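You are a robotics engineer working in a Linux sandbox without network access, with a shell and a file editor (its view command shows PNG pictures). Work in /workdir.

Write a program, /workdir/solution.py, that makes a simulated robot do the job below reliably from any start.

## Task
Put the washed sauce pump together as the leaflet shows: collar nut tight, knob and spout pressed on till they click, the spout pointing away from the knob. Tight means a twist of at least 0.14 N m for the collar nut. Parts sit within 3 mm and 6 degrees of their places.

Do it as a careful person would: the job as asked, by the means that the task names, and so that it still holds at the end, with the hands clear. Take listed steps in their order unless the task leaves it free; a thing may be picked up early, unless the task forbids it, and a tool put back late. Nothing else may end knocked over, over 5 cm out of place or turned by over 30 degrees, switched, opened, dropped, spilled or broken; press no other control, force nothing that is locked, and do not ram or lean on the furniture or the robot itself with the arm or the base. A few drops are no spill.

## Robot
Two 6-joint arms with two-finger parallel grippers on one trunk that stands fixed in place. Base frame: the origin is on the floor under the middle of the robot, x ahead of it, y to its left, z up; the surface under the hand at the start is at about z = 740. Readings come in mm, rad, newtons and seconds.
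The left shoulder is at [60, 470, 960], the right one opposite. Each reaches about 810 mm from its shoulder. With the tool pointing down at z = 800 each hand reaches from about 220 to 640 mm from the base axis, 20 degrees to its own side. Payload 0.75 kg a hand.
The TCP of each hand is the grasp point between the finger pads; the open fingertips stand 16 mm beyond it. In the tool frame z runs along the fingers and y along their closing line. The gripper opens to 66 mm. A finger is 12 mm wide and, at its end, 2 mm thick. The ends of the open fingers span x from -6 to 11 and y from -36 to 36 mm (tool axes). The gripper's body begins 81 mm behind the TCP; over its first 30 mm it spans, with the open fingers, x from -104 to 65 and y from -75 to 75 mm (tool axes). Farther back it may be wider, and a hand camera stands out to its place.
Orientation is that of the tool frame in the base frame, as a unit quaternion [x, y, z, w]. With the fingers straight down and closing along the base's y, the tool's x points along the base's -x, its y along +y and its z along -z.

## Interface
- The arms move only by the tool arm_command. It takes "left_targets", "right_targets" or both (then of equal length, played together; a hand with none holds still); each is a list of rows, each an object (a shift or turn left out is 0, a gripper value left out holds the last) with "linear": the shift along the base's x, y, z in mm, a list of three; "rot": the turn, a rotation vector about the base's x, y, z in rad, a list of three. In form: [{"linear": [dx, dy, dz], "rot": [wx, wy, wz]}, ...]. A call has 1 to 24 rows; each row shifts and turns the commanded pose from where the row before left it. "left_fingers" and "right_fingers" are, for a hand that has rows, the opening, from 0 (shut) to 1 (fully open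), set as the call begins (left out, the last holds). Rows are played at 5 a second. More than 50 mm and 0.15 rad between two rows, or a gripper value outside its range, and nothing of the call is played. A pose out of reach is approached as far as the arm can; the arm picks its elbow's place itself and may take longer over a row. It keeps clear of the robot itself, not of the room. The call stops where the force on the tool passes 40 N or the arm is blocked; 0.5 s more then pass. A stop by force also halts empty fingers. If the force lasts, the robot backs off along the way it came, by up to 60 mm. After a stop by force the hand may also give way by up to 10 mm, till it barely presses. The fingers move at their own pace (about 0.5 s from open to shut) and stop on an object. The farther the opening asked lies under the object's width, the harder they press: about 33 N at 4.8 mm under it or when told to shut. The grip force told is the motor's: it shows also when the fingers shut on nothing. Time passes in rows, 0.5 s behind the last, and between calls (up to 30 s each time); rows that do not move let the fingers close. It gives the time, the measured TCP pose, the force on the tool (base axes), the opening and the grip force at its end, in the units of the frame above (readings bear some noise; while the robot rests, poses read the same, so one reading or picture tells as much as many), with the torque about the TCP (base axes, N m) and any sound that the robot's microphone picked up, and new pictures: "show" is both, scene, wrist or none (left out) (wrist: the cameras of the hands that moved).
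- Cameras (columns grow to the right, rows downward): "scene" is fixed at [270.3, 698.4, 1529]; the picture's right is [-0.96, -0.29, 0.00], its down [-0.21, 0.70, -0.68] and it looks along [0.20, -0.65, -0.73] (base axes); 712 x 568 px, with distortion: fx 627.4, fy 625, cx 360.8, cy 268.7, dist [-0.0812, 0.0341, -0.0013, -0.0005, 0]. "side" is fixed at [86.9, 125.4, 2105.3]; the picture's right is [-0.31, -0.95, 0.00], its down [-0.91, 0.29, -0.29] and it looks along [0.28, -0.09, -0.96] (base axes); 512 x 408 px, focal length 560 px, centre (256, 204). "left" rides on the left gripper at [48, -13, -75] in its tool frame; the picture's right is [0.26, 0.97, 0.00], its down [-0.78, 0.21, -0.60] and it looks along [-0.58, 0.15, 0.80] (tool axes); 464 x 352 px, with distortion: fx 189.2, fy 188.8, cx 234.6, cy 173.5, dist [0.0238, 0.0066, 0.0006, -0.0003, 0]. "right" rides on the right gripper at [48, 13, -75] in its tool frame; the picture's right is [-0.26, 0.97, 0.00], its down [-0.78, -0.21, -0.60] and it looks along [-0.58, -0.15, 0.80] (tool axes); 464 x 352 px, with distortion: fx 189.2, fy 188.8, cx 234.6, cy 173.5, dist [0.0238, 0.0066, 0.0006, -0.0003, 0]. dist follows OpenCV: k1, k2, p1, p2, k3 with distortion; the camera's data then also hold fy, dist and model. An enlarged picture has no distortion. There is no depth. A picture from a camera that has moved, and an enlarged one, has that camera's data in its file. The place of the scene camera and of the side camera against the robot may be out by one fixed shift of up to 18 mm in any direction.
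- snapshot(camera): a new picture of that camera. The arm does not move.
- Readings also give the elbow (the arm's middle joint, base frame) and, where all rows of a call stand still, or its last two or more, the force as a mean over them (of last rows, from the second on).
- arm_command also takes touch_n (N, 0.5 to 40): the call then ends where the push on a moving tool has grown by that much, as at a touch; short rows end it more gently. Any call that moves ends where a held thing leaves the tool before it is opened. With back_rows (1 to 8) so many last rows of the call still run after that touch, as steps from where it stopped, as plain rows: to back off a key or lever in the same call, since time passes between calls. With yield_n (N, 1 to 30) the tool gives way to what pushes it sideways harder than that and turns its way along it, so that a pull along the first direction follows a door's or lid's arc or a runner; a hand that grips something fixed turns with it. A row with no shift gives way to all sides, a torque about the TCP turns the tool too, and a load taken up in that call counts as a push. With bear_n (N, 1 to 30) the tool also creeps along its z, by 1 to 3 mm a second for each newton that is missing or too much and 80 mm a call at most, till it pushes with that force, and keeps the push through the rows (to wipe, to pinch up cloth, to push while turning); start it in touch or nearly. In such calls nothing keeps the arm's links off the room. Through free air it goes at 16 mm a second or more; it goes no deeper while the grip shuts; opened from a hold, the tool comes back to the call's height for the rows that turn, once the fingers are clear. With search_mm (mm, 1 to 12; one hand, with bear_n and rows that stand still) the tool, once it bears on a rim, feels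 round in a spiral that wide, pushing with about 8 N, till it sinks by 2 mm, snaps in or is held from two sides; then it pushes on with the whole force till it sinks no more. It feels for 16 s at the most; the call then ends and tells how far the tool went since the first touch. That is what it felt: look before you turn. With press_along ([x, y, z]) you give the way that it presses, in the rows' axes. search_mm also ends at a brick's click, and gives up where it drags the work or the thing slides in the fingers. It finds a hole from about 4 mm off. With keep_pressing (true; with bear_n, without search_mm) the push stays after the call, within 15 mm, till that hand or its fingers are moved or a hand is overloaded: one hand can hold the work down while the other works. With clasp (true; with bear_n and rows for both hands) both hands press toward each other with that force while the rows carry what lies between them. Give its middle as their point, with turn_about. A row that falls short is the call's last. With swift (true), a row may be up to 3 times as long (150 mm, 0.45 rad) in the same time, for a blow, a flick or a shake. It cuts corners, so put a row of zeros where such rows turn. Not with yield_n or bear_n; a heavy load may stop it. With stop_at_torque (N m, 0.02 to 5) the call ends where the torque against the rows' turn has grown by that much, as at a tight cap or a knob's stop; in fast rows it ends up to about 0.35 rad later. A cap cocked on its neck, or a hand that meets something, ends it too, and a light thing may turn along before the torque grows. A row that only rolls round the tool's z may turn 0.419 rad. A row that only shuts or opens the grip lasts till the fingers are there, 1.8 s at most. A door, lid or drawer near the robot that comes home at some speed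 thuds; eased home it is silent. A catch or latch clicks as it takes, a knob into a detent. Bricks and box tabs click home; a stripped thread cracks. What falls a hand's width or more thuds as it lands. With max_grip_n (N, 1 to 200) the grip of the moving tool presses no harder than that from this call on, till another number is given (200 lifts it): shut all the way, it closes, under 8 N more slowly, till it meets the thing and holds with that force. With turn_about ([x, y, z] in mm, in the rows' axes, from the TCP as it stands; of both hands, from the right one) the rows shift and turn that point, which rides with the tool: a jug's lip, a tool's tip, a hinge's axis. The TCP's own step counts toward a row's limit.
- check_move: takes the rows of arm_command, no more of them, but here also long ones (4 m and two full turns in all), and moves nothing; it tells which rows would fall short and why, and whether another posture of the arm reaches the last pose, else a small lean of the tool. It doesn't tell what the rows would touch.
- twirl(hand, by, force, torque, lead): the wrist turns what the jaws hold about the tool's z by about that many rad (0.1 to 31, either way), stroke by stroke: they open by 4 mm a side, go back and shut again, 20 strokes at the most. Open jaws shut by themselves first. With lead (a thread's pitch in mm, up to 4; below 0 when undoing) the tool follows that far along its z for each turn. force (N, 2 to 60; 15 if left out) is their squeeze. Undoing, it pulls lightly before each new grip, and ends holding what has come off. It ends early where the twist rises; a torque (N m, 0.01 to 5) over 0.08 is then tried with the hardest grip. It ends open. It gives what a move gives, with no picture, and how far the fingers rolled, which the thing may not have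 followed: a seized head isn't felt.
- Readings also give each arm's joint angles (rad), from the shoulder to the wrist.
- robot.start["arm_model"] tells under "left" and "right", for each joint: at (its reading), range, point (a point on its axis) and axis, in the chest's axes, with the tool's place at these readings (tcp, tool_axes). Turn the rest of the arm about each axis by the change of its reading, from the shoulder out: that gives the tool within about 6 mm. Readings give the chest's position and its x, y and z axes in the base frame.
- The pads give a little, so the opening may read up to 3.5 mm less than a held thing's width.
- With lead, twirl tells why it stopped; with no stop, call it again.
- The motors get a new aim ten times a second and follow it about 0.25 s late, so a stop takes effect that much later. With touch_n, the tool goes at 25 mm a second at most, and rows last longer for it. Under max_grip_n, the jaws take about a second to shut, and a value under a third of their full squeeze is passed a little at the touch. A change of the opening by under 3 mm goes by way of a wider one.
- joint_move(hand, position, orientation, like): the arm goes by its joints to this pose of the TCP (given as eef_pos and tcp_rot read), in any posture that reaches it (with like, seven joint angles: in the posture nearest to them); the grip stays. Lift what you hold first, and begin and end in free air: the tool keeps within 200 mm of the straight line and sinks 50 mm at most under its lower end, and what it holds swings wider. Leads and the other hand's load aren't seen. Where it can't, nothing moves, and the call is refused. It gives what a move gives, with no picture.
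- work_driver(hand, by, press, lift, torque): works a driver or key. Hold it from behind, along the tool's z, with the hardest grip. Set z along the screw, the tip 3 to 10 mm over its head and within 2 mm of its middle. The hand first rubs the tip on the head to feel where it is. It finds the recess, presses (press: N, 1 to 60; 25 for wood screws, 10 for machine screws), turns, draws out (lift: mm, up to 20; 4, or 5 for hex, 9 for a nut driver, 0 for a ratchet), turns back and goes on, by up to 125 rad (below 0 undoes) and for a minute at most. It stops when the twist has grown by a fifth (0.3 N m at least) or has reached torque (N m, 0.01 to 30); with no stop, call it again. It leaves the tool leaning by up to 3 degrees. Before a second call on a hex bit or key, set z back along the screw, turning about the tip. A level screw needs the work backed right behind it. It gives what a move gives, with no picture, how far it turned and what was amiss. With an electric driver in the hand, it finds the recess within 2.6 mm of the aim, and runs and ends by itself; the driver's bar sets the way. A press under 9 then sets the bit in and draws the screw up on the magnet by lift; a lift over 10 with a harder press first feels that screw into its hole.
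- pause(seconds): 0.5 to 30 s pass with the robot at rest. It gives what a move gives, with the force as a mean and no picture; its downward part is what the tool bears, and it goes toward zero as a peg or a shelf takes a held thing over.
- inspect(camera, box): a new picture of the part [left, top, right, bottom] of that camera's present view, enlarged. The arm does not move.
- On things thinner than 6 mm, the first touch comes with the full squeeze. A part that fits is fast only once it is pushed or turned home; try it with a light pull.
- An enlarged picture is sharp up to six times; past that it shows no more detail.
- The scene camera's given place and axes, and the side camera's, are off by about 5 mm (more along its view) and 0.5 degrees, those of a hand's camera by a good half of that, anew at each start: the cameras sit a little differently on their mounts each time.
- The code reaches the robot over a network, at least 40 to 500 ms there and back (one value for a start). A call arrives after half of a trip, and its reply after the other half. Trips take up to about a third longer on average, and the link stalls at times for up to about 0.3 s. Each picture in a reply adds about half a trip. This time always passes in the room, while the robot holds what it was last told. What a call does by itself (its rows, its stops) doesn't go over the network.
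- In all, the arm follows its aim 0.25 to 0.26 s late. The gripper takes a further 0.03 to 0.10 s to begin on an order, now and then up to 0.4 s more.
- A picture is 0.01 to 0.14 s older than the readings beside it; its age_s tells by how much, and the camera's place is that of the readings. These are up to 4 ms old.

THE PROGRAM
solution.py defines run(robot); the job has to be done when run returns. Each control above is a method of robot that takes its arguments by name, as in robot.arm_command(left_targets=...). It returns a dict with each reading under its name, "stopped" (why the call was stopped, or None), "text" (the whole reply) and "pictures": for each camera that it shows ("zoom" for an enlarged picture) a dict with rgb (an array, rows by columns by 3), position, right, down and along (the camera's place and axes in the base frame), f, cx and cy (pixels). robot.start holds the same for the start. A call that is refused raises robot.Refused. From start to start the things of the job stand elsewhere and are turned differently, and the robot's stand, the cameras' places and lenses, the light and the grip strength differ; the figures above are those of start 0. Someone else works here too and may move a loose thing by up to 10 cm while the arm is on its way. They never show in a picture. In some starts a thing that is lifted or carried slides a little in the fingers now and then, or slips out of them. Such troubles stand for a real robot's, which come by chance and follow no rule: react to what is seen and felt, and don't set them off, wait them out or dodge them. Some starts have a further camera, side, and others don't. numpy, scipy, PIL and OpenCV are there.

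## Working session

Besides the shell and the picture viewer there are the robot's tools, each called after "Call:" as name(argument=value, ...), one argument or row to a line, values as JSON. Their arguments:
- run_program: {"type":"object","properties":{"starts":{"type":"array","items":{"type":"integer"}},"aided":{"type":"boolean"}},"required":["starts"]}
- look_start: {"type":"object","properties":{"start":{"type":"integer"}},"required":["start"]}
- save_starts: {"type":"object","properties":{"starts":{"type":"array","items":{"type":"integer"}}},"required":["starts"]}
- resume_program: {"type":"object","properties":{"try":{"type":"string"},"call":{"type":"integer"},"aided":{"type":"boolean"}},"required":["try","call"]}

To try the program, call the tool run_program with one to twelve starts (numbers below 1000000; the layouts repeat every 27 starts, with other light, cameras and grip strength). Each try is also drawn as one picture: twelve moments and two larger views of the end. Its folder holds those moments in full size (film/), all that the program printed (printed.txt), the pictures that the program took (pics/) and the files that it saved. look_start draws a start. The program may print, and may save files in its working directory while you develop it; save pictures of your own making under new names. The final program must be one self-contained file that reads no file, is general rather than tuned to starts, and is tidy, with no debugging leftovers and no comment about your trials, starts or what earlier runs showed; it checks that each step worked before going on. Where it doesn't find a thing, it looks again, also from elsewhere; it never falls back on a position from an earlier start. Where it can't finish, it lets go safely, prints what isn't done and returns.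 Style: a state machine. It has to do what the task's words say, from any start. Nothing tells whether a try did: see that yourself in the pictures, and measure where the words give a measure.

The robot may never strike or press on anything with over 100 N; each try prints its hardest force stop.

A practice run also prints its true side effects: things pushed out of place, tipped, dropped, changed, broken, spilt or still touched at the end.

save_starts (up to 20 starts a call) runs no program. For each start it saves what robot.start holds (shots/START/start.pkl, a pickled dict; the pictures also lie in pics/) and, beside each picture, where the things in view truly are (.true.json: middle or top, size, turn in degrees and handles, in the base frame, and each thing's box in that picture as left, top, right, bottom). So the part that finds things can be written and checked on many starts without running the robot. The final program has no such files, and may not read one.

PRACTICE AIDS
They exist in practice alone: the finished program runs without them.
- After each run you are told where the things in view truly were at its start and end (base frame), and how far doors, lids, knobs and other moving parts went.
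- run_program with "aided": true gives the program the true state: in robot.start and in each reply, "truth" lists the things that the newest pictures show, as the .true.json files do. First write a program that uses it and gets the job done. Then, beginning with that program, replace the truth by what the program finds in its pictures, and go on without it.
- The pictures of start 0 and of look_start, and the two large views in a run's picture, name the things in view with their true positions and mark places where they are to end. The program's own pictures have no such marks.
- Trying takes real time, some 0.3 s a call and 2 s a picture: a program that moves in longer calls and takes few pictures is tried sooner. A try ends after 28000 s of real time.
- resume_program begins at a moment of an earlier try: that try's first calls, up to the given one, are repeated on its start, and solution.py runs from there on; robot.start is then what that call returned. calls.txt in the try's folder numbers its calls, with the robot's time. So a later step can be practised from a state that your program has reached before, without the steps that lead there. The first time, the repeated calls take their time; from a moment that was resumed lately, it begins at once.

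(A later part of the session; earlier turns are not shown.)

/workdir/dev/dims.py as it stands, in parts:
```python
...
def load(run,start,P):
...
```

Call:
run_program(
  starts=[138,139,140,141,142,143,144,145],
)

```text
start 138: the program ran to its end; ended at 1332 s after 650 calls; force stops 0; side effects: none; picture: runs/034_start138/film.png
truly, at the start (base frame, mm): pump body middle [571.0, -272.0, 808.0], turned -166.0 degrees; jar lid middle [591.0, 155.0, 768.0], turned -96.0 degrees; valve ball middle [440.0, -192.0, 766.0], turned 90.0 degrees; valve ball middle [440.0, -245.0, 766.0], turned 90.0 degrees; pump spring middle [367.0, -17.0, 762.0], turned 34.0 degrees; pump plunger middle [447.0, -154.0, 799.0], turned 39.0 degrees; portion ring middle [495.0, 170.0, 758.0], turned -26.0 degrees; portion ring middle [479.0, 104.0, 758.0], turned 136.0 degrees; collar nut middle [390.0, 76.0, 766.0], turned -103.0 degrees; plunger knob middle [402.0, 200.0, 763.0], turned -18.0 degrees; pump spout middle [543.0, -396.0, 764.0], turned -166.0 degrees; sauce jar middle [575.0, -100.0, 799.0], turned -90.0 degrees; draining board middle [525.0, -100.0, 757.0], turned -90.0 degrees
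truly, at the end (base frame, mm): pump body middle [574.0, -99.0, 816.0], turned -91.0 degrees; jar lid middle [574.0, -100.0, 856.0], turned -91.0 degrees; pump spring middle [575.0, -75.0, 808.0], turned 80.0 degrees; pump plunger middle [575.0, -75.0, 878.0], turned 13.0 degrees; portion ring middle [575.0, -75.0, 896.0], turned 48.0 degrees; portion ring middle [575.0, -75.0, 884.0], turned -159.0 degrees; collar nut middle [575.0, -75.0, 864.0], turned -151.0 degrees; plunger knob middle [575.0, -75.0, 924.0], turned -74.0 degrees; pump spout middle [573.0, -162.0, 888.0], turned -92.0 degrees; red napkin middle [436.0, 356.0, 765.0], its own corners [[456.0, 343.0, 743.0], [363.0, 436.0, 743.0], [357.0, 393.0, 743.0], [432.0, 308.0, 743.0]], 24% lying open
The pump is put together: the collar nut took 0.26 N m, knob and spout clicked.

start 139: the program ran to its end; ended at 1493 s after 650 calls; force stops 0; side effects: none; picture: runs/034_start139/film.png
truly, at the start (base frame, mm): pump body middle [476.0, -210.0, 808.0], turned -114.0 degrees; jar lid middle [346.0, 119.0, 768.0], turned -175.0 degrees; valve ball middle [390.0, -42.0, 766.0], turned 90.0 degrees; valve ball middle [390.0, -95.0, 766.0], turned 90.0 degrees; pump spring middle [307.0, 296.0, 751.0], turned -90.0 degrees; pump plunger middle [425.0, 335.0, 799.0], turned 21.0 degrees; portion ring middle [635.0, 111.0, 746.0], turned -60.0 degrees; portion ring middle [347.0, -214.0, 758.0], turned -72.0 degrees; collar nut middle [319.0, -18.0, 761.0], turned -21.0 degrees; plunger knob middle [489.0, 378.0, 752.0], turned 47.0 degrees; pump spout middle [591.0, -123.0, 762.0], turned -145.0 degrees; sauce jar middle [525.0, 50.0, 799.0], turned -90.0 degrees; draining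 board middle [475.0, 50.0, 757.0], turned -90.0 degrees
truly, at the end (base frame, mm): pump body middle [524.0, -42.0, 816.0], turned -90.0 degrees; jar lid middle [523.0, -44.0, 856.0], turned -89.0 degrees; pump spring middle [524.0, -19.0, 808.0], turned -166.0 degrees; pump plunger middle [524.0, -18.0, 878.0], turned -78.0 degrees; portion ring middle [524.0, -18.0, 896.0], turned -97.0 degrees; portion ring middle [524.0, -17.0, 884.0], turned 173.0 degrees; collar nut middle [524.0, -18.0, 864.0], turned -130.0 degrees; plunger knob middle [524.0, -18.0, 924.0], turned -83.0 degrees; pump spout middle [524.0, -105.0, 888.0], turned -90.0 degrees; red napkin middle [386.0, 506.0, 765.0], its own corners [[406.0, 493.0, 743.0], [313.0, 586.0, 743.0], [307.0, 543.0, 743.0], [381.0, 459.0, 743.0]], 24% lying open; folded teal t-shirt middle [478.0, -514.0, 769.0], turned -89.0 degrees; folded teal t-shirt middle [495.0, -509.0, 749.0], turned -91.0 degrees
The pump is put together: the collar nut took 0.31 N m, knob and spout clicked.

start 140: the program ran to its end; ended at 1545 s after 742 calls; force stops 0; side effects: none; picture: runs/034_start140/film.png
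truly, at the start (base frame, mm): pump body middle [577.0, -229.0, 808.0], turned -73.0 degrees; jar lid middle [593.0, 206.0, 768.0], turned 28.0 degrees; valve ball middle [390.0, -92.0, 766.0], turned 90.0 degrees; valve ball middle [390.0, -145.0, 766.0], turned 90.0 degrees; pump spring middle [444.0, 345.0, 764.0], turned 80.0 degrees; pump plunger middle [352.0, 100.0, 799.0], turned -128.0 degrees; portion ring middle [443.0, 291.0, 758.0], turned 80.0 degrees; portion ring middle [346.0, -204.0, 758.0], turned 127.0 degrees; collar nut middle [298.0, 39.0, 754.0], turned -121.0 degrees; plunger knob middle [341.0, 195.0, 763.0], turned 123.0 degrees; pump spout middle [471.0, -229.0, 764.0], turned 145.0 degrees; sauce jar middle [525.0, 0.0, 799.0], turned -90.0 degrees; draining board middle [475.0, 0.0, 757.0], turned -90.0 degrees; red napkin middle [386.0, 456.0, 765.0], its own corners [[406.0, 443.0, 743.0], [313.0, 536.0, 743.0], [307.0, 493.0, 743.0], [382.0, 408.0, 743.0]], 24% lying open
truly, at the end (base frame, mm): pump body middle [526.0, 2.0, 816.0], turned -90.0 degrees; jar lid middle [525.0, 0.0, 856.0], turned -91.0 degrees; pump spring middle [527.0, 26.0, 808.0], turned -76.0 degrees; pump plunger middle [526.0, 25.0, 878.0], turned 175.0 degrees; portion ring middle [526.0, 26.0, 896.0], turned 135.0 degrees; portion ring middle [526.0, 26.0, 884.0], turned -134.0 degrees; collar nut middle [526.0, 25.0, 864.0], turned 1.0 degrees; plunger knob middle [526.0, 25.0, 924.0], turned 16.0 degrees; pump spout middle [525.0, -61.0, 888.0], turned -92.0 degrees; red napkin middle [386.0, 456.0, 765.0], its own corners [[406.0, 443.0, 743.0], [313.0, 536.0, 743.0], [307.0, 493.0, 743.0], [382.0, 408.0, 743.0]], 24% lying open; folded teal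 t-shirt middle [478.0, -564.0, 769.0], turned -89.0 degrees
The pump is put together: the collar nut took 0.31 N m, knob and spout clicked.

start 141: the program ran to its end; ended at 1384 s after 630 calls; force stops 0; side effects: none; picture: runs/034_start141/film.png
truly, at the start (base frame, mm): pump body middle [561.0, -184.0, 808.0], turned -63.0 degrees; jar lid middle [572.0, 195.0, 768.0], turned 150.0 degrees; valve ball middle [390.0, -92.0, 766.0], turned 90.0 degrees; valve ball middle [390.0, -145.0, 766.0], turned 90.0 degrees; pump spring middle [388.0, 332.0, 764.0], turned -180.0 degrees; pump plunger middle [606.0, 22.0, 799.0], turned -121.0 degrees; portion ring middle [313.0, 240.0, 746.0], turned -5.0 degrees; portion ring middle [346.0, -122.0, 758.0], turned 17.0 degrees; collar nut middle [370.0, 6.0, 766.0], turned -120.0 degrees; plunger knob middle [299.0, 68.0, 751.0], turned 110.0 degrees; pump spout middle [330.0, -225.0, 762.0], turned -1.0 degrees; sauce jar middle [525.0, 0.0, 799.0], turned -90.0 degrees; draining board middle [475.0, 0.0, 757.0], turned -90.0 degrees; red napkin middle [386.0, 456.0, 765.0], its own corners [[406.0, 443.0, 743.0], [313.0, 536.0, 743.0], [307.0, 493.0, 743.0], [382.0, 408.0, 743.0]], 24% lying open
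truly, at the end (base frame, mm): pump body middle [481.0, -2.0, 816.0], turned -93.0 degrees; jar lid middle [481.0, -3.0, 856.0], turned -92.0 degrees; pump spring middle [483.0, 20.0, 808.0], turned 23.0 degrees; pump plunger middle [482.0, 21.0, 878.0], turned -61.0 degrees; portion ring middle [482.0, 22.0, 884.0], turned -93.0 degrees; portion ring middle [482.0, 22.0, 896.0], turned -59.0 degrees; collar nut middle [483.0, 21.0, 864.0], turned -164.0 degrees; plunger knob middle [482.0, 21.0, 924.0], turned -156.0 degrees; pump spout middle [478.0, -65.0, 888.0], turned -92.0 degrees; red napkin middle [386.0, 456.0, 765.0], its own corners [[406.0, 443.0, 743.0], [313.0, 536.0, 743.0], [307.0, 493.0, 743.0], [382.0, 408.0, 743.0]], 24% lying open; folded teal t-shirt middle [478.0, -564.0, 769.0], turned -89.0 degrees
The pump is put together: the collar nut took 0.38 N m, knob and spout clicked.

start 142: the program ran to its end; ended at 1453 s after 661 calls; force stops 0; side effects: none; picture: runs/034_start142/film.png
truly, at the start (base frame, mm): pump body middle [543.0, -343.0, 808.0], turned -35.0 degrees; jar lid middle [550.0, 157.0, 768.0], turned -176.0 degrees; valve ball middle [390.0, -142.0, 766.0], turned 90.0 degrees; valve ball middle [390.0, -195.0, 766.0], turned 90.0 degrees; pump spring middle [298.0, 205.0, 762.0], turned 143.0 degrees; pump plunger middle [383.0, 149.0, 799.0], turned 84.0 degrees; portion ring middle [470.0, -174.0, 758.0], turned -44.0 degrees; portion ring middle [603.0, -45.0, 758.0], turned 109.0 degrees; collar nut middle [451.0, -254.0, 766.0], turned -97.0 degrees; plunger knob middle [415.0, 230.0, 763.0], turned -94.0 degrees; pump spout middle [590.0, -197.0, 760.0], turned 23.0 degrees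; sauce jar middle [525.0, -50.0, 799.0], turned -90.0 degrees; draining board middle [475.0, -50.0, 757.0], turned -90.0 degrees; folded teal t-shirt middle [478.0, -614.0, 769.0], turned -89.0 degrees; red napkin middle [386.0, 406.0, 765.0], its own corners [[406.0, 393.0, 743.0], [313.0, 486.0, 743.0], [307.0, 443.0, 743.0], [382.0, 358.0, 743.0]], 24% lying open; folded teal t-shirt middle [495.0, -609.0, 749.0], turned -91.0 degrees
truly, at the end (base frame, mm): pump body middle [436.0, -51.0, 816.0], turned -93.0 degrees; jar lid middle [435.0, -52.0, 856.0], turned -93.0 degrees; pump spring middle [437.0, -28.0, 808.0], turned 48.0 degrees; pump plunger middle [437.0, -26.0, 878.0], turned -155.0 degrees; portion ring middle [437.0, -26.0, 884.0], turned -149.0 degrees; portion ring middle [437.0, -27.0, 896.0], turned 150.0 degrees; collar nut middle [437.0, -27.0, 864.0], turned 158.0 degrees; plunger knob middle [437.0, -26.0, 924.0], turned 129.0 degrees; pump spout middle [432.0, -114.0, 888.0], turned -93.0 degrees; red napkin middle [386.0, 406.0, 765.0], its own corners [[406.0, 393.0, 743.0], [313.0, 486.0, 743.0], [307.0, 443.0, 743.0], [382.0, 358.0, 743.0]], 24% lying open
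The pump is put together: the collar nut took 0.27 N m, knob and spout clicked.

start 143: the program ran to its end; ended at 1422 s after 681 calls; force stops 0; side effects: none; picture: runs/034_start143/film.png
truly, at the start (base frame, mm): pump body middle [623.0, -164.0, 808.0], turned 3.0 degrees; jar lid middle [657.0, 123.0, 768.0], turned 28.0 degrees; valve ball middle [440.0, -142.0, 766.0], turned 90.0 degrees; valve ball middle [440.0, -195.0, 766.0], turned 90.0 degrees; pump spring middle [366.0, 178.0, 762.0], turned -109.0 degrees; pump plunger middle [398.0, 118.0, 799.0], turned 28.0 degrees; portion ring middle [497.0, 172.0, 758.0], turned 155.0 degrees; portion ring middle [536.0, -218.0, 758.0], turned -67.0 degrees; collar nut middle [359.0, -119.0, 754.0], turned -50.0 degrees; plunger knob middle [479.0, 243.0, 763.0], turned 30.0 degrees; pump spout middle [598.0, -298.0, 764.0], turned 57.0 degrees; draining board middle [525.0, -50.0, 757.0], turned -90.0 degrees; sauce jar middle [575.0, -50.0, 799.0], turned -90.0 degrees
truly, at the end (base frame, mm): pump body middle [573.0, -49.0, 816.0], turned -94.0 degrees; jar lid middle [573.0, -50.0, 856.0], turned -94.0 degrees; valve ball middle [571.0, -81.0, 841.0], turned -143.0 degrees; valve ball middle [575.0, -26.0, 787.0], turned 61.0 degrees; pump spring middle [575.0, -25.0, 808.0], turned -19.0 degrees; pump plunger middle [574.0, -26.0, 878.0], turned 44.0 degrees; portion ring middle [574.0, -26.0, 896.0], turned 93.0 degrees; portion ring middle [574.0, -26.0, 884.0], turned -83.0 degrees; collar nut middle [575.0, -26.0, 864.0], turned 17.0 degrees; plunger knob middle [574.0, -26.0, 924.0], turned -18.0 degrees; pump spout middle [569.0, -112.0, 888.0], turned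 -94.0 degrees; red napkin middle [436.0, 406.0, 765.0], its own corners [[456.0, 393.0, 743.0], [363.0, 486.0, 743.0], [357.0, 443.0, 743.0], [432.0, 358.0, 743.0]], 24% lying open
The pump is put together: the collar nut took 0.27 N m, knob and spout clicked.

start 144: the program ran to its end; ended at 1335 s after 646 calls; force stops 0; side effects: none; picture: runs/034_start144/film.png
truly, at the start (base frame, mm): pump body middle [626.0, -260.0, 808.0], turned -79.0 degrees; jar lid middle [608.0, 220.0, 768.0], turned -5.0 degrees; valve ball middle [440.0, -92.0, 766.0], turned 90.0 degrees; valve ball middle [440.0, -145.0, 766.0], turned 90.0 degrees; pump spring middle [351.0, 157.0, 762.0], turned 9.0 degrees; pump plunger middle [486.0, 203.0, 799.0], turned 41.0 degrees; portion ring middle [463.0, 262.0, 758.0], turned -46.0 degrees; portion ring middle [502.0, -254.0, 758.0], turned 30.0 degrees; collar nut middle [388.0, -147.0, 766.0], turned -116.0 degrees; plunger knob middle [394.0, 268.0, 763.0], turned 167.0 degrees; pump spout middle [392.0, -246.0, 762.0], turned 66.0 degrees; draining board middle [525.0, 0.0, 757.0], turned -90.0 degrees; sauce jar middle [575.0, 0.0, 799.0], turned -90.0 degrees; red napkin middle [436.0, 456.0, 765.0], its own corners [[456.0, 443.0, 743.0], [363.0, 536.0, 743.0], [357.0, 493.0, 743.0], [432.0, 408.0, 743.0]], 24% lying open
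truly, at the end (base frame, mm): pump body middle [575.0, 1.0, 816.0], turned -91.0 degrees; jar lid middle [575.0, 0.0, 856.0], turned -90.0 degrees; pump spring middle [576.0, 24.0, 808.0], turned -91.0 degrees; pump plunger middle [576.0, 25.0, 878.0], turned -76.0 degrees; portion ring middle [575.0, 25.0, 896.0], turned 167.0 degrees; portion ring middle [575.0, 25.0, 884.0], turned 13.0 degrees; collar nut middle [575.0, 25.0, 864.0], turned -106.0 degrees; plunger knob middle [576.0, 25.0, 924.0], turned 53.0 degrees; pump spout middle [575.0, -62.0, 888.0], turned -89.0 degrees; red napkin middle [436.0, 456.0, 765.0], its own corners [[456.0, 443.0, 743.0], [363.0, 536.0, 743.0], [357.0, 493.0, 743.0], [432.0, 408.0, 743.0]], 24% lying open
The pump is put together: the collar nut took 0.26 N m, knob and spout clicked.

start 145: the program ran to its end; ended at 1352 s after 709 calls; force stops 0; side effects: none; picture: runs/034_start145/film.png
truly, at the start (base frame, mm): pump body middle [630.0, -170.0, 806.0], turned 49.0 degrees; jar lid middle [633.0, 259.0, 766.0], turned 172.0 degrees; valve ball middle [390.0, -42.0, 766.0], turned 90.0 degrees; valve ball middle [390.0, -95.0, 766.0], turned 90.0 degrees; pump spring middle [336.0, 199.0, 774.0], turned -159.0 degrees; pump plunger middle [440.0, 264.0, 799.0], turned 9.0 degrees; portion ring middle [453.0, 344.0, 758.0], turned 110.0 degrees; portion ring middle [517.0, -83.0, 758.0], turned -84.0 degrees; collar nut middle [628.0, 104.0, 762.0], turned -147.0 degrees; plunger knob middle [337.0, 340.0, 763.0], turned 180.0 degrees; pump spout middle [405.0, 36.0, 764.0], turned 132.0 degrees; sauce jar middle [525.0, 50.0, 799.0], turned -90.0 degrees; draining board middle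 [475.0, 50.0, 757.0], turned -90.0 degrees; red napkin middle [386.0, 506.0, 765.0], its own corners [[406.0, 493.0, 743.0], [313.0, 586.0, 743.0], [307.0, 543.0, 743.0], [382.0, 458.0, 743.0]], 24% lying open
truly, at the end (base frame, mm): pump body middle [527.0, 17.0, 816.0], turned -89.0 degrees; jar lid middle [527.0, 15.0, 856.0], turned -89.0 degrees; pump spring middle [526.0, 41.0, 808.0], turned -93.0 degrees; pump plunger middle [527.0, 40.0, 878.0], turned 82.0 degrees; portion ring middle [527.0, 40.0, 896.0], turned 28.0 degrees; portion ring middle [527.0, 40.0, 884.0], turned -83.0 degrees; collar nut middle [526.0, 41.0, 864.0], turned 172.0 degrees; plunger knob middle [527.0, 40.0, 924.0], turned 27.0 degrees; pump spout middle [528.0, -46.0, 888.0], turned -89.0 degrees; red napkin middle [386.0, 506.0, 765.0], its own corners [[406.0, 493.0, 743.0], [313.0, 586.0, 743.0], [307.0, 543.0, 743.0], [382.0, 458.0, 743.0]], 24% lying open; folded teal t-shirt middle [478.0, -514.0, 769.0], turned -89.0 degrees; folded teal t-shirt middle [495.0, -509.0, 749.0], turned -91.0 degrees
The pump is put together: the collar nut took 0.26 N m, knob and spout clicked.
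```

View /workdir/runs/034_start140/film.png

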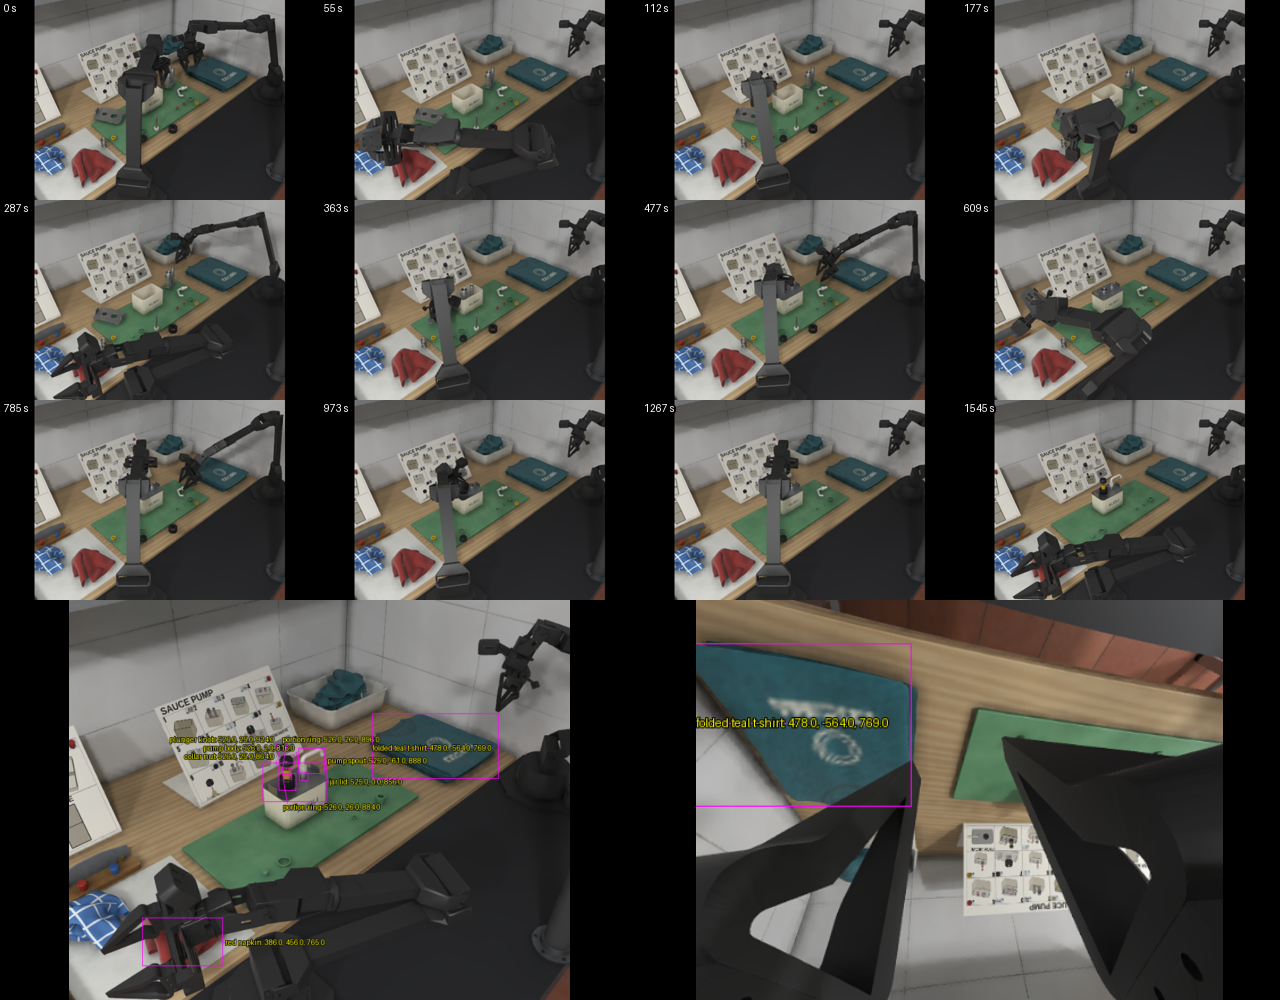

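Call:
run_program(
  starts=[146,147,148,149,150,151,152,153],
)

```text
start 146: the program ran to its end; ended at 1422 s after 615 calls; force stops 0; side effects: none; picture: runs/035_start146/film.png
truly, at the start (base frame, mm): pump body middle [574.0, -379.0, 808.0], turned -107.0 degrees; jar lid middle [611.0, 163.0, 768.0], turned 168.0 degrees; valve ball middle [390.0, -192.0, 766.0], turned 90.0 degrees; valve ball middle [390.0, -245.0, 766.0], turned 90.0 degrees; pump spring middle [436.0, 121.0, 774.0], turned -7.0 degrees; pump plunger middle [442.0, -128.0, 799.0], turned 127.0 degrees; portion ring middle [607.0, -238.0, 758.0], turned -66.0 degrees; portion ring middle [310.0, -163.0, 746.0], turned -34.0 degrees; collar nut middle [319.0, -29.0, 761.0], turned 79.0 degrees; plunger knob middle [441.0, 172.0, 763.0], turned -66.0 degrees; pump spout middle [435.0, -386.0, 764.0], turned -169.0 degrees; sauce jar middle [525.0, -100.0, 799.0], turned -90.0 degrees; draining board middle [475.0, -100.0, 757.0], turned -90.0 degrees; folded teal t-shirt middle [478.0, -664.0, 769.0], turned -89.0 degrees; folded teal t-shirt middle [495.0, -659.0, 749.0], turned -91.0 degrees; red napkin middle [386.0, 356.0, 765.0], its own corners [[406.0, 343.0, 743.0], [313.0, 436.0, 743.0], [307.0, 393.0, 743.0], [382.0, 308.0, 743.0]], 24% lying open
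truly, at the end (base frame, mm): pump body middle [526.0, -99.0, 816.0], turned -90.0 degrees; jar lid middle [525.0, -100.0, 856.0], turned -91.0 degrees; pump spring middle [526.0, -75.0, 808.0], turned -35.0 degrees; pump plunger middle [526.0, -76.0, 878.0], turned -179.0 degrees; portion ring middle [526.0, -75.0, 896.0], turned -170.0 degrees; portion ring middle [526.0, -75.0, 884.0], turned -2.0 degrees; collar nut middle [526.0, -76.0, 864.0], turned -44.0 degrees; plunger knob middle [526.0, -76.0, 924.0], turned -159.0 degrees; pump spout middle [525.0, -162.0, 888.0], turned -91.0 degrees; red napkin middle [386.0, 356.0, 765.0], its own corners [[406.0, 343.0, 743.0], [313.0, 436.0, 743.0], [307.0, 393.0, 743.0], [382.0, 308.0, 743.0]], 24% lying open
The pump is put together: the collar nut took 0.27 N m, knob and spout clicked.

start 147: the program ran to its end; ended at 1437 s after 699 calls; force stops 0; side effects: none; picture: runs/035_start147/film.png
truly, at the start (base frame, mm): pump body middle [590.0, -204.0, 808.0], turned 140.0 degrees; jar lid middle [703.0, 270.0, 768.0], turned -124.0 degrees; valve ball middle [490.0, -42.0, 766.0], turned 90.0 degrees; valve ball middle [490.0, -95.0, 766.0], turned 90.0 degrees; pump spring middle [393.0, 117.0, 762.0], turned 115.0 degrees; pump plunger middle [364.0, -38.0, 747.0], turned 84.0 degrees; portion ring middle [452.0, -127.0, 758.0], turned 94.0 degrees; portion ring middle [527.0, -87.0, 758.0], turned -72.0 degrees; collar nut middle [532.0, 216.0, 766.0], turned -21.0 degrees; plunger knob middle [454.0, 253.0, 763.0], turned -111.0 degrees; pump spout middle [435.0, -191.0, 760.0], turned -48.0 degrees; draining board middle [575.0, 50.0, 757.0], turned -90.0 degrees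; sauce jar middle [625.0, 50.0, 799.0], turned -90.0 degrees
truly, at the end (base frame, mm): pump body middle [625.0, 52.0, 816.0], turned -91.0 degrees; jar lid middle [625.0, 51.0, 856.0], turned -90.0 degrees; valve ball middle [625.0, 21.0, 841.0], turned 164.0 degrees; valve ball middle [626.0, 76.0, 787.0], turned -102.0 degrees; pump spring middle [626.0, 76.0, 808.0], turned 44.0 degrees; pump plunger middle [626.0, 75.0, 878.0], turned -71.0 degrees; portion ring middle [626.0, 75.0, 884.0], turned 154.0 degrees; portion ring middle [626.0, 76.0, 896.0], turned -96.0 degrees; collar nut middle [626.0, 76.0, 864.0], turned -105.0 degrees; plunger knob middle [626.0, 75.0, 924.0], turned 141.0 degrees; pump spout middle [625.0, -11.0, 888.0], turned -90.0 degrees; red napkin middle [486.0, 506.0, 765.0], its own corners [[506.0, 493.0, 743.0], [413.0, 586.0, 743.0], [407.0, 543.0, 743.0], [482.0, 458.0, 743.0]], 24% lying open
The pump is put together: the collar nut took 0.29 N m, knob and spout clicked.

start 148: the program ran to its end; ended at 1462 s after 622 calls; force stops 0; side effects: none; picture: runs/035_start148/film.png
truly, at the start (base frame, mm): pump body middle [607.0, -316.0, 808.0], turned -116.0 degrees; jar lid middle [555.0, 81.0, 768.0], turned -176.0 degrees; valve ball middle [390.0, -192.0, 766.0], turned 90.0 degrees; valve ball middle [390.0, -245.0, 766.0], turned 90.0 degrees; pump spring middle [309.0, 195.0, 751.0], turned -89.0 degrees; pump plunger middle [322.0, -42.0, 787.0], turned -174.0 degrees; portion ring middle [378.0, -1.0, 758.0], turned -60.0 degrees; portion ring middle [336.0, -97.0, 758.0], turned -50.0 degrees; collar nut middle [475.0, -242.0, 766.0], turned 79.0 degrees; plunger knob middle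 [430.0, 86.0, 763.0], turned -137.0 degrees; pump spout middle [297.0, -210.0, 750.0], turned 131.0 degrees; sauce jar middle [525.0, -100.0, 799.0], turned -90.0 degrees; draining board middle [475.0, -100.0, 757.0], turned -90.0 degrees; red napkin middle [386.0, 356.0, 765.0], its own corners [[406.0, 343.0, 743.0], [313.0, 436.0, 743.0], [307.0, 393.0, 743.0], [382.0, 308.0, 743.0]], 24% lying open
truly, at the end (base frame, mm): pump body middle [527.0, -98.0, 816.0], turned -90.0 degrees; jar lid middle [526.0, -99.0, 856.0], turned -91.0 degrees; valve ball middle [527.0, -74.0, 787.0], turned -62.0 degrees; valve ball middle [527.0, -129.0, 841.0], turned 140.0 degrees; pump spring middle [527.0, -75.0, 808.0], turned -2.0 degrees; pump plunger middle [528.0, -74.0, 878.0], turned 148.0 degrees; portion ring middle [528.0, -74.0, 884.0], turned -76.0 degrees; portion ring middle [528.0, -74.0, 896.0], turned 15.0 degrees; collar nut middle [527.0, -74.0, 864.0], turned 55.0 degrees; plunger knob middle [528.0, -74.0, 924.0], turned -138.0 degrees; pump spout middle [527.0, -161.0, 888.0], turned -90.0 degrees
The pump is put together: the collar nut took 0.27 N m, knob and spout clicked.

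start 149: the program ran to its end; ended at 1569 s after 801 calls; force stops 1, the hardest at 40 N; side effects: none; picture: runs/035_start149/film.png
truly, at the start (base frame, mm): pump body middle [381.0, 105.0, 808.0], turned 81.0 degrees; jar lid middle [561.0, 275.0, 768.0], turned 57.0 degrees; valve ball middle [390.0, -42.0, 766.0], turned 90.0 degrees; valve ball middle [390.0, -95.0, 766.0], turned 90.0 degrees; pump spring middle [308.0, -46.0, 751.0], turned 90.0 degrees; pump plunger middle [613.0, 135.0, 799.0], turned -115.0 degrees; portion ring middle [610.0, 60.0, 758.0], turned 122.0 degrees; portion ring middle [303.0, 124.0, 746.0], turned 164.0 degrees; collar nut middle [308.0, 223.0, 754.0], turned 60.0 degrees; plunger knob middle [355.0, 375.0, 754.0], turned 149.0 degrees; pump spout middle [449.0, -253.0, 762.0], turned 58.0 degrees; sauce jar middle [525.0, 50.0, 799.0], turned -90.0 degrees; draining board middle [475.0, 50.0, 757.0], turned -90.0 degrees
truly, at the end (base frame, mm): pump body middle [533.0, -37.0, 816.0], turned -89.0 degrees; jar lid middle [533.0, -38.0, 856.0], turned -90.0 degrees; pump plunger middle [533.0, -14.0, 878.0], turned -78.0 degrees; portion ring middle [533.0, -14.0, 896.0], turned 144.0 degrees; portion ring middle [533.0, -14.0, 884.0], turned 55.0 degrees; collar nut middle [533.0, -13.0, 864.0], turned 177.0 degrees; plunger knob middle [533.0, -14.0, 924.0], turned 30.0 degrees; pump spout middle [533.0, -100.0, 888.0], turned -91.0 degrees; red napkin middle [386.0, 506.0, 765.0], its own corners [[406.0, 493.0, 743.0], [313.0, 586.0, 743.0], [307.0, 543.0, 743.0], [382.0, 458.0, 743.0]], 24% lying open; folded teal t-shirt middle [478.0, -514.0, 769.0], turned -89.0 degrees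; folded teal t-shirt middle [495.0, -509.0, 749.0], turned -91.0 degrees
The pump is put together: the collar nut took 0.42 N m, knob and spout clicked.

start 150: the program ran to its end; ended at 1358 s after 648 calls; force stops 0; side effects: none; picture: runs/035_start150/film.png
truly, at the start (base frame, mm): pump body middle [691.0, -225.0, 759.0], turned 114.0 degrees; jar lid middle [535.0, 55.0, 768.0], turned -90.0 degrees; valve ball middle [390.0, -242.0, 766.0], turned 90.0 degrees; valve ball middle [390.0, -295.0, 766.0], turned 90.0 degrees; pump spring middle [370.0, -207.0, 774.0], turned 136.0 degrees; pump plunger middle [628.0, 77.0, 787.0], turned 61.0 degrees; portion ring middle [364.0, -77.0, 758.0], turned 76.0 degrees; portion ring middle [595.0, -394.0, 758.0], turned 57.0 degrees; collar nut middle [316.0, 100.0, 760.0], turned -161.0 degrees; plunger knob middle [446.0, 175.0, 754.0], turned -4.0 degrees; pump spout middle [378.0, -411.0, 764.0], turned 86.0 degrees; sauce jar middle [525.0, -150.0, 799.0], turned -90.0 degrees; draining board middle [475.0, -150.0, 757.0], turned -90.0 degrees; red napkin middle [386.0, 306.0, 765.0], its own corners [[406.0, 293.0, 743.0], [313.0, 386.0, 743.0], [307.0, 343.0, 743.0], [382.0, 258.0, 743.0]], 24% lying open
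truly, at the end (base frame, mm): pump body middle [526.0, -149.0, 816.0], turned -90.0 degrees; jar lid middle [525.0, -150.0, 856.0], turned -91.0 degrees; pump spring middle [525.0, -126.0, 808.0], turned -113.0 degrees; pump plunger middle [526.0, -126.0, 878.0], turned 10.0 degrees; portion ring middle [526.0, -126.0, 896.0], turned 162.0 degrees; portion ring middle [526.0, -126.0, 884.0], turned 68.0 degrees; collar nut middle [526.0, -126.0, 864.0], turned 126.0 degrees; plunger knob middle [526.0, -126.0, 924.0], turned -152.0 degrees; pump spout middle [525.0, -212.0, 888.0], turned -91.0 degrees; red napkin middle [386.0, 306.0, 765.0], its own corners [[406.0, 293.0, 743.0], [313.0, 386.0, 743.0], [307.0, 343.0, 743.0], [382.0, 258.0, 743.0]], 24% lying open
The pump is put together: the collar nut took 0.25 N m, knob and spout clicked.

start 151: the program ran to its end; ended at 1169 s after 557 calls; force stops 0; side effects: none; picture: runs/035_start151/film.png
truly, at the start (base frame, mm): pump body middle [601.0, -101.0, 808.0], turned -55.0 degrees; jar lid middle [552.0, 271.0, 768.0], turned -40.0 degrees; valve ball middle [390.0, -42.0, 766.0], turned 90.0 degrees; valve ball middle [390.0, -95.0, 766.0], turned 90.0 degrees; pump spring middle [316.0, 216.0, 762.0], turned 35.0 degrees; pump plunger middle [303.0, 54.0, 787.0], turned 115.0 degrees; portion ring middle [449.0, -26.0, 758.0], turned -104.0 degrees; portion ring middle [507.0, -242.0, 758.0], turned -76.0 degrees; collar nut middle [293.0, 321.0, 754.0], turned 59.0 degrees; plunger knob middle [374.0, 304.0, 763.0], turned 163.0 degrees; pump spout middle [342.0, -82.0, 762.0], turned 6.0 degrees; sauce jar middle [525.0, 50.0, 799.0], turned -90.0 degrees; draining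 board middle [475.0, 50.0, 757.0], turned -90.0 degrees; red napkin middle [386.0, 506.0, 765.0], its own corners [[406.0, 493.0, 743.0], [313.0, 586.0, 743.0], [307.0, 543.0, 743.0], [381.0, 459.0, 743.0]], 24% lying open
truly, at the end (base frame, mm): pump body middle [525.0, 52.0, 816.0], turned -91.0 degrees; jar lid middle [524.0, 51.0, 856.0], turned -91.0 degrees; pump spring middle [525.0, 76.0, 808.0], turned -48.0 degrees; pump plunger middle [525.0, 76.0, 878.0], turned 175.0 degrees; portion ring middle [525.0, 76.0, 896.0], turned 168.0 degrees; portion ring middle [525.0, 76.0, 884.0], turned -30.0 degrees; collar nut middle [525.0, 76.0, 864.0], turned -33.0 degrees; plunger knob middle [525.0, 76.0, 924.0], turned 9.0 degrees; pump spout middle [524.0, -11.0, 888.0], turned -90.0 degrees; red napkin middle [386.0, 506.0, 765.0], its own corners [[406.0, 493.0, 743.0], [313.0, 586.0, 743.0], [307.0, 543.0, 743.0], [381.0, 459.0, 743.0]], 24% lying open; folded teal t-shirt middle [478.0, -514.0, 769.0], turned -89.0 degrees; folded teal t-shirt middle [495.0, -509.0, 749.0], turned -91.0 degrees
The pump is put together: the collar nut took 0.39 N m, knob and spout clicked.

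start 152: the program ran to its end; ended at 1482 s after 652 calls; force stops 0; side effects: none; picture: runs/035_start152/film.png
truly, at the start (base frame, mm): pump body middle [581.0, -116.0, 808.0], turned -120.0 degrees; jar lid middle [568.0, 313.0, 768.0], turned 96.0 degrees; valve ball middle [390.0, -42.0, 766.0], turned 90.0 degrees; valve ball middle [390.0, -95.0, 766.0], turned 90.0 degrees; pump spring middle [297.0, 202.0, 762.0], turned -140.0 degrees; pump plunger middle [471.0, 293.0, 799.0], turned -85.0 degrees; portion ring middle [629.0, 105.0, 746.0], turned -167.0 degrees; portion ring middle [500.0, 188.0, 758.0], turned -98.0 degrees; collar nut middle [353.0, 143.0, 766.0], turned -168.0 degrees; plunger knob middle [434.0, 186.0, 763.0], turned 11.0 degrees; pump spout middle [350.0, -193.0, 755.0], turned -6.0 degrees; sauce jar middle [525.0, 50.0, 799.0], turned -90.0 degrees; draining board middle [475.0, 50.0, 757.0], turned -90.0 degrees
truly, at the end (base frame, mm): pump body middle [450.0, 57.0, 816.0], turned -88.0 degrees; jar lid middle [450.0, 55.0, 856.0], turned -88.0 degrees; valve ball middle [450.0, 81.0, 787.0], turned 143.0 degrees; valve ball middle [451.0, 26.0, 841.0], turned 110.0 degrees; pump spring middle [450.0, 81.0, 808.0], turned -41.0 degrees; pump plunger middle [450.0, 80.0, 878.0], turned -145.0 degrees; portion ring middle [450.0, 80.0, 896.0], turned 171.0 degrees; portion ring middle [450.0, 80.0, 884.0], turned -80.0 degrees; collar nut middle [450.0, 81.0, 864.0], turned -177.0 degrees; plunger knob middle [450.0, 80.0, 924.0], turned 48.0 degrees; pump spout middle [452.0, -6.0, 888.0], turned -89.0 degrees; red napkin middle [386.0, 506.0, 765.0], its own corners [[406.0, 493.0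, 743.0], [313.0, 586.0, 743.0], [307.0, 543.0, 743.0], [382.0, 458.0, 743.0]], 24% lying open; folded teal t-shirt middle [478.0, -514.0, 769.0], turned -89.0 degrees; folded teal t-shirt middle [495.0, -509.0, 749.0], turned -91.0 degrees
The pump is put together: the collar nut took 0.37 N m, knob and spout clicked.

start 153: the program ran to its end; ended at 1282 s after 638 calls; force stops 0; side effects: none; picture: runs/035_start153/film.png
truly, at the start (base frame, mm): pump body middle [476.0, -316.0, 808.0], turned 35.0 degrees; jar lid middle [585.0, 155.0, 768.0], turned -90.0 degrees; valve ball middle [440.0, -142.0, 766.0], turned 90.0 degrees; valve ball middle [440.0, -195.0, 766.0], turned 90.0 degrees; pump spring middle [347.0, 226.0, 762.0], turned -169.0 degrees; pump plunger middle [663.0, 182.0, 799.0], turned 99.0 degrees; portion ring middle [387.0, 51.0, 758.0], turned -116.0 degrees; portion ring middle [366.0, -59.0, 746.0], turned -177.0 degrees; collar nut middle [615.0, -191.0, 766.0], turned 50.0 degrees; plunger knob middle [370.0, 105.0, 754.0], turned 25.0 degrees; pump spout middle [377.0, -370.0, 751.0], turned -28.0 degrees; sauce jar middle [575.0, -50.0, 799.0], turned -90.0 degrees; draining board middle [525.0, -50.0, 757.0], turned -90.0 degrees; folded teal t-shirt middle [528.0, -614.0, 769.0], turned -89.0 degrees; folded teal t-shirt middle [545.0, -609.0, 749.0], turned -91.0 degrees
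truly, at the end (base frame, mm): pump body middle [576.0, -50.0, 816.0], turned -90.0 degrees; jar lid middle [575.0, -51.0, 856.0], turned -91.0 degrees; valve ball middle [576.0, -26.0, 787.0], turned 136.0 degrees; valve ball middle [575.0, -81.0, 841.0], turned 175.0 degrees; pump spring middle [575.0, -27.0, 808.0], turned -70.0 degrees; pump plunger middle [575.0, -26.0, 878.0], turned 31.0 degrees; portion ring middle [575.0, -26.0, 896.0], turned -90.0 degrees; portion ring middle [576.0, -26.0, 884.0], turned -136.0 degrees; collar nut middle [576.0, -26.0, 864.0], turned 1.0 degrees; plunger knob middle [575.0, -26.0, 924.0], turned 42.0 degrees; pump spout middle [574.0, -113.0, 888.0], turned -92.0 degrees; red napkin middle [436.0, 406.0, 765.0], its own corners [[456.0, 393.0, 743.0], [363.0, 486.0, 743.0], [357.0, 443.0, 743.0], [432.0, 358.0, 743.0]], 24% lying open
The pump is put together: the collar nut took 0.30 N m, knob and spout clicked.
```

```bash
cd /workdir && cmp solution.py v/solution_034.py && echo same; d=runs/035_start149; ls $d; head -c 1500 $d/calls.txt; echo; grep -n -i "stop\|left the\|thud\|click" $d/calls.txt | cut -c1-220 | head -20; ls $d/pics | wc -l; ls $d/pics | sed -n '100,106p'; cat $d/pics/$(ls $d/pics | grep json | sed -n 60p) | head -c 900
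```

```text
same
calls.txt
film
film.png
pics
printed.txt
solution.py
1 2.1 s joint_move
2 4.2 s joint_move
3 4.4 s inspect
4 4.7 s inspect
5 5.0 s inspect
6 5.3 s inspect
7 5.8 s inspect
8 6.2 s inspect
9 6.5 s inspect
10 6.7 s inspect
11 7.1 s inspect
12 7.3 s inspect
13 7.7 s inspect
14 8.0 s inspect
15 8.2 s inspect
16 8.5 s inspect
17 8.8 s inspect
18 9.1 s inspect
19 40.5 s arm_command
20 40.9 s snapshot
21 48.4 s arm_command
22 48.6 s snapshot
23 50.5 s inspect
24 50.8 s inspect
25 51.1 s inspect
26 51.4 s inspect
27 56.8 s arm_command
28 57.8 s joint_move
29 63.3 s arm_command
30 63.5 s snapshot
31 69.9 s arm_command
32 70.1 s snapshot
33 71.6 s inspect
34 71.9 s inspect
35 72.2 s inspect
36 72.5 s inspect
37 102.7 s arm_command
38 102.9 s snapshot
39 106.3 s arm_command
40 106.5 s inspect
41 108.3 s arm_command
42 109.6 s arm_command
43 110.9 s arm_command
44 114.2 s arm_command
45 116.1 s arm_command
46 118.3 s arm_command
47 119.2 s arm_command
48 120.5 s arm_command
49 122.2 s arm_command
50 127.9 s arm_command
51 129.6 s arm_command
52 130.6 s joint_move
53 130.8 s inspect
54 131.1 s inspect
55 131.4 s inspect
56 131.7 s inspect
57 132.2 s inspect
58 132.5 s inspect
59 132.8 s inspect
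60 133.1 s inspect
61 133.4 s inspect
62 133.7 s inspect
63 133.9 s inspect
64 134.2 s inspect
65 134.5 s inspect
66 134.8 s inspect
67 135.2 s inspect
68 135.4 s inspect
69 147.6 s arm_command
70 147.8 s snapshot
71 149.8 s inspect
72 150.1 s inspect
73 150.4 s inspect
74 150.7 s inspect
75 155.9 s arm_command
76 156.8 s joint_move
77 162.5 s arm_com
604
080_zoom.png
083_left.json
083_left.png
084_zoom.json
084_zoom.png
085_zoom.json
085_zoom.png
{"position": [401.2, -170.1, 1073.9], "right": [-0.94, -0.3087, -0.1456], "down": [-0.3336, 0.9209, 0.2016], "along": [0.0719, 0.2381, -0.9686], "f": 371.8, "cx": 132.6, "cy": 108.8, "age_s": 0.016}
```

```bash
cd /workdir && cat > dev/audit.py <<'EOF'
import glob,json,os,sys,numpy as np,re
for d in sorted(glob.glob('runs/03[45]_*')):
    T={int(l.split()[0]):float(l.split()[1]) for l in open(d+'/calls.txt')}
    far=[];down=[]
    for f in sorted(glob.glob(d+'/pics/*_zoom.json')):
        j=json.load(open(f));n=int(os.path.basename(f)[:3])
        if j['position'][2]>1400: far.append(n)
    groups=[n for i,n in enumerate(far) if i==0 or n-far[i-1]>3]
    print(d[5:],'surveys at calls',groups,'t',[int(T.get(n,0)) for n in groups],[l.strip() for l in open(d+'/calls.txt') if len(l.split())>4][:3])
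EOF
python3 dev/audit.py; cat dev/mont.py
```

```text
034_start138 surveys at calls [3] t [5] []
034_start139 surveys at calls [4, 42] t [6, 94] []
034_start140 surveys at calls [4, 278] t [5, 631] []
034_start141 surveys at calls [3, 65] t [4, 142] []
034_start142 surveys at calls [3, 61] t [4, 143] []
034_start143 surveys at calls [8] t [6] []
034_start144 surveys at calls [3] t [4] []
034_start145 surveys at calls [3, 62] t [4, 104] []
035_start146 surveys at calls [3] t [5] []
035_start147 surveys at calls [3] t [4] []
035_start148 surveys at calls [4] t [6] []
035_start149 surveys at calls [3, 64, 330] t [4, 134, 674] []
035_start150 surveys at calls [3, 542] t [4, 1121] []
035_start151 surveys at calls [3] t [4] []
035_start152 surveys at calls [4, 44] t [6, 97] []
035_start153 surveys at calls [3] t [4] []
import sys,cv2,numpy as np
def mont(ims,cols,out,w=None,labels=None):
    ims=[cv2.imread(i) if isinstance(i,str) else i for i in ims]
    if w: ims=[cv2.resize(i,(w,int(i.shape[0]*w/i.shape[1])),interpolation=cv2.INTER_AREA if w<i.shape[1] else cv2.INTER_CUBIC) for i in ims]
    H=max(i.shape[0] for i in ims);W=max(i.shape[1] for i in ims)
    rows=(len(ims)+cols-1)//cols
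    M=np.zeros((rows*H,cols*W,3),np.uint8)
    for k,i in enumerate(ims):
        if i.ndim==2: i=cv2.cvtColor(i,cv2.COLOR_GRAY2BGR)
        i=i.copy()
        if labels: cv2.putText(i,str(labels[k]),(3,14),0,0.5,(0,255,255),1)
        M[k//cols*H:k//cols*H+i.shape[0],k%cols*W:k%cols*W+i.shape[1]]=i
    cv2.imwrite(out,M)
if __name__=='__main__':
    out,cols,w=sys.argv[1],int(sys.argv[2]),int(sys.argv[3])
    fs=sys.argv[4:]
    mont(fs,cols,out,w or None,[f.split('/')[1][-8:]+':'+f.split('/')[-1][:-4] for f in fs])
```

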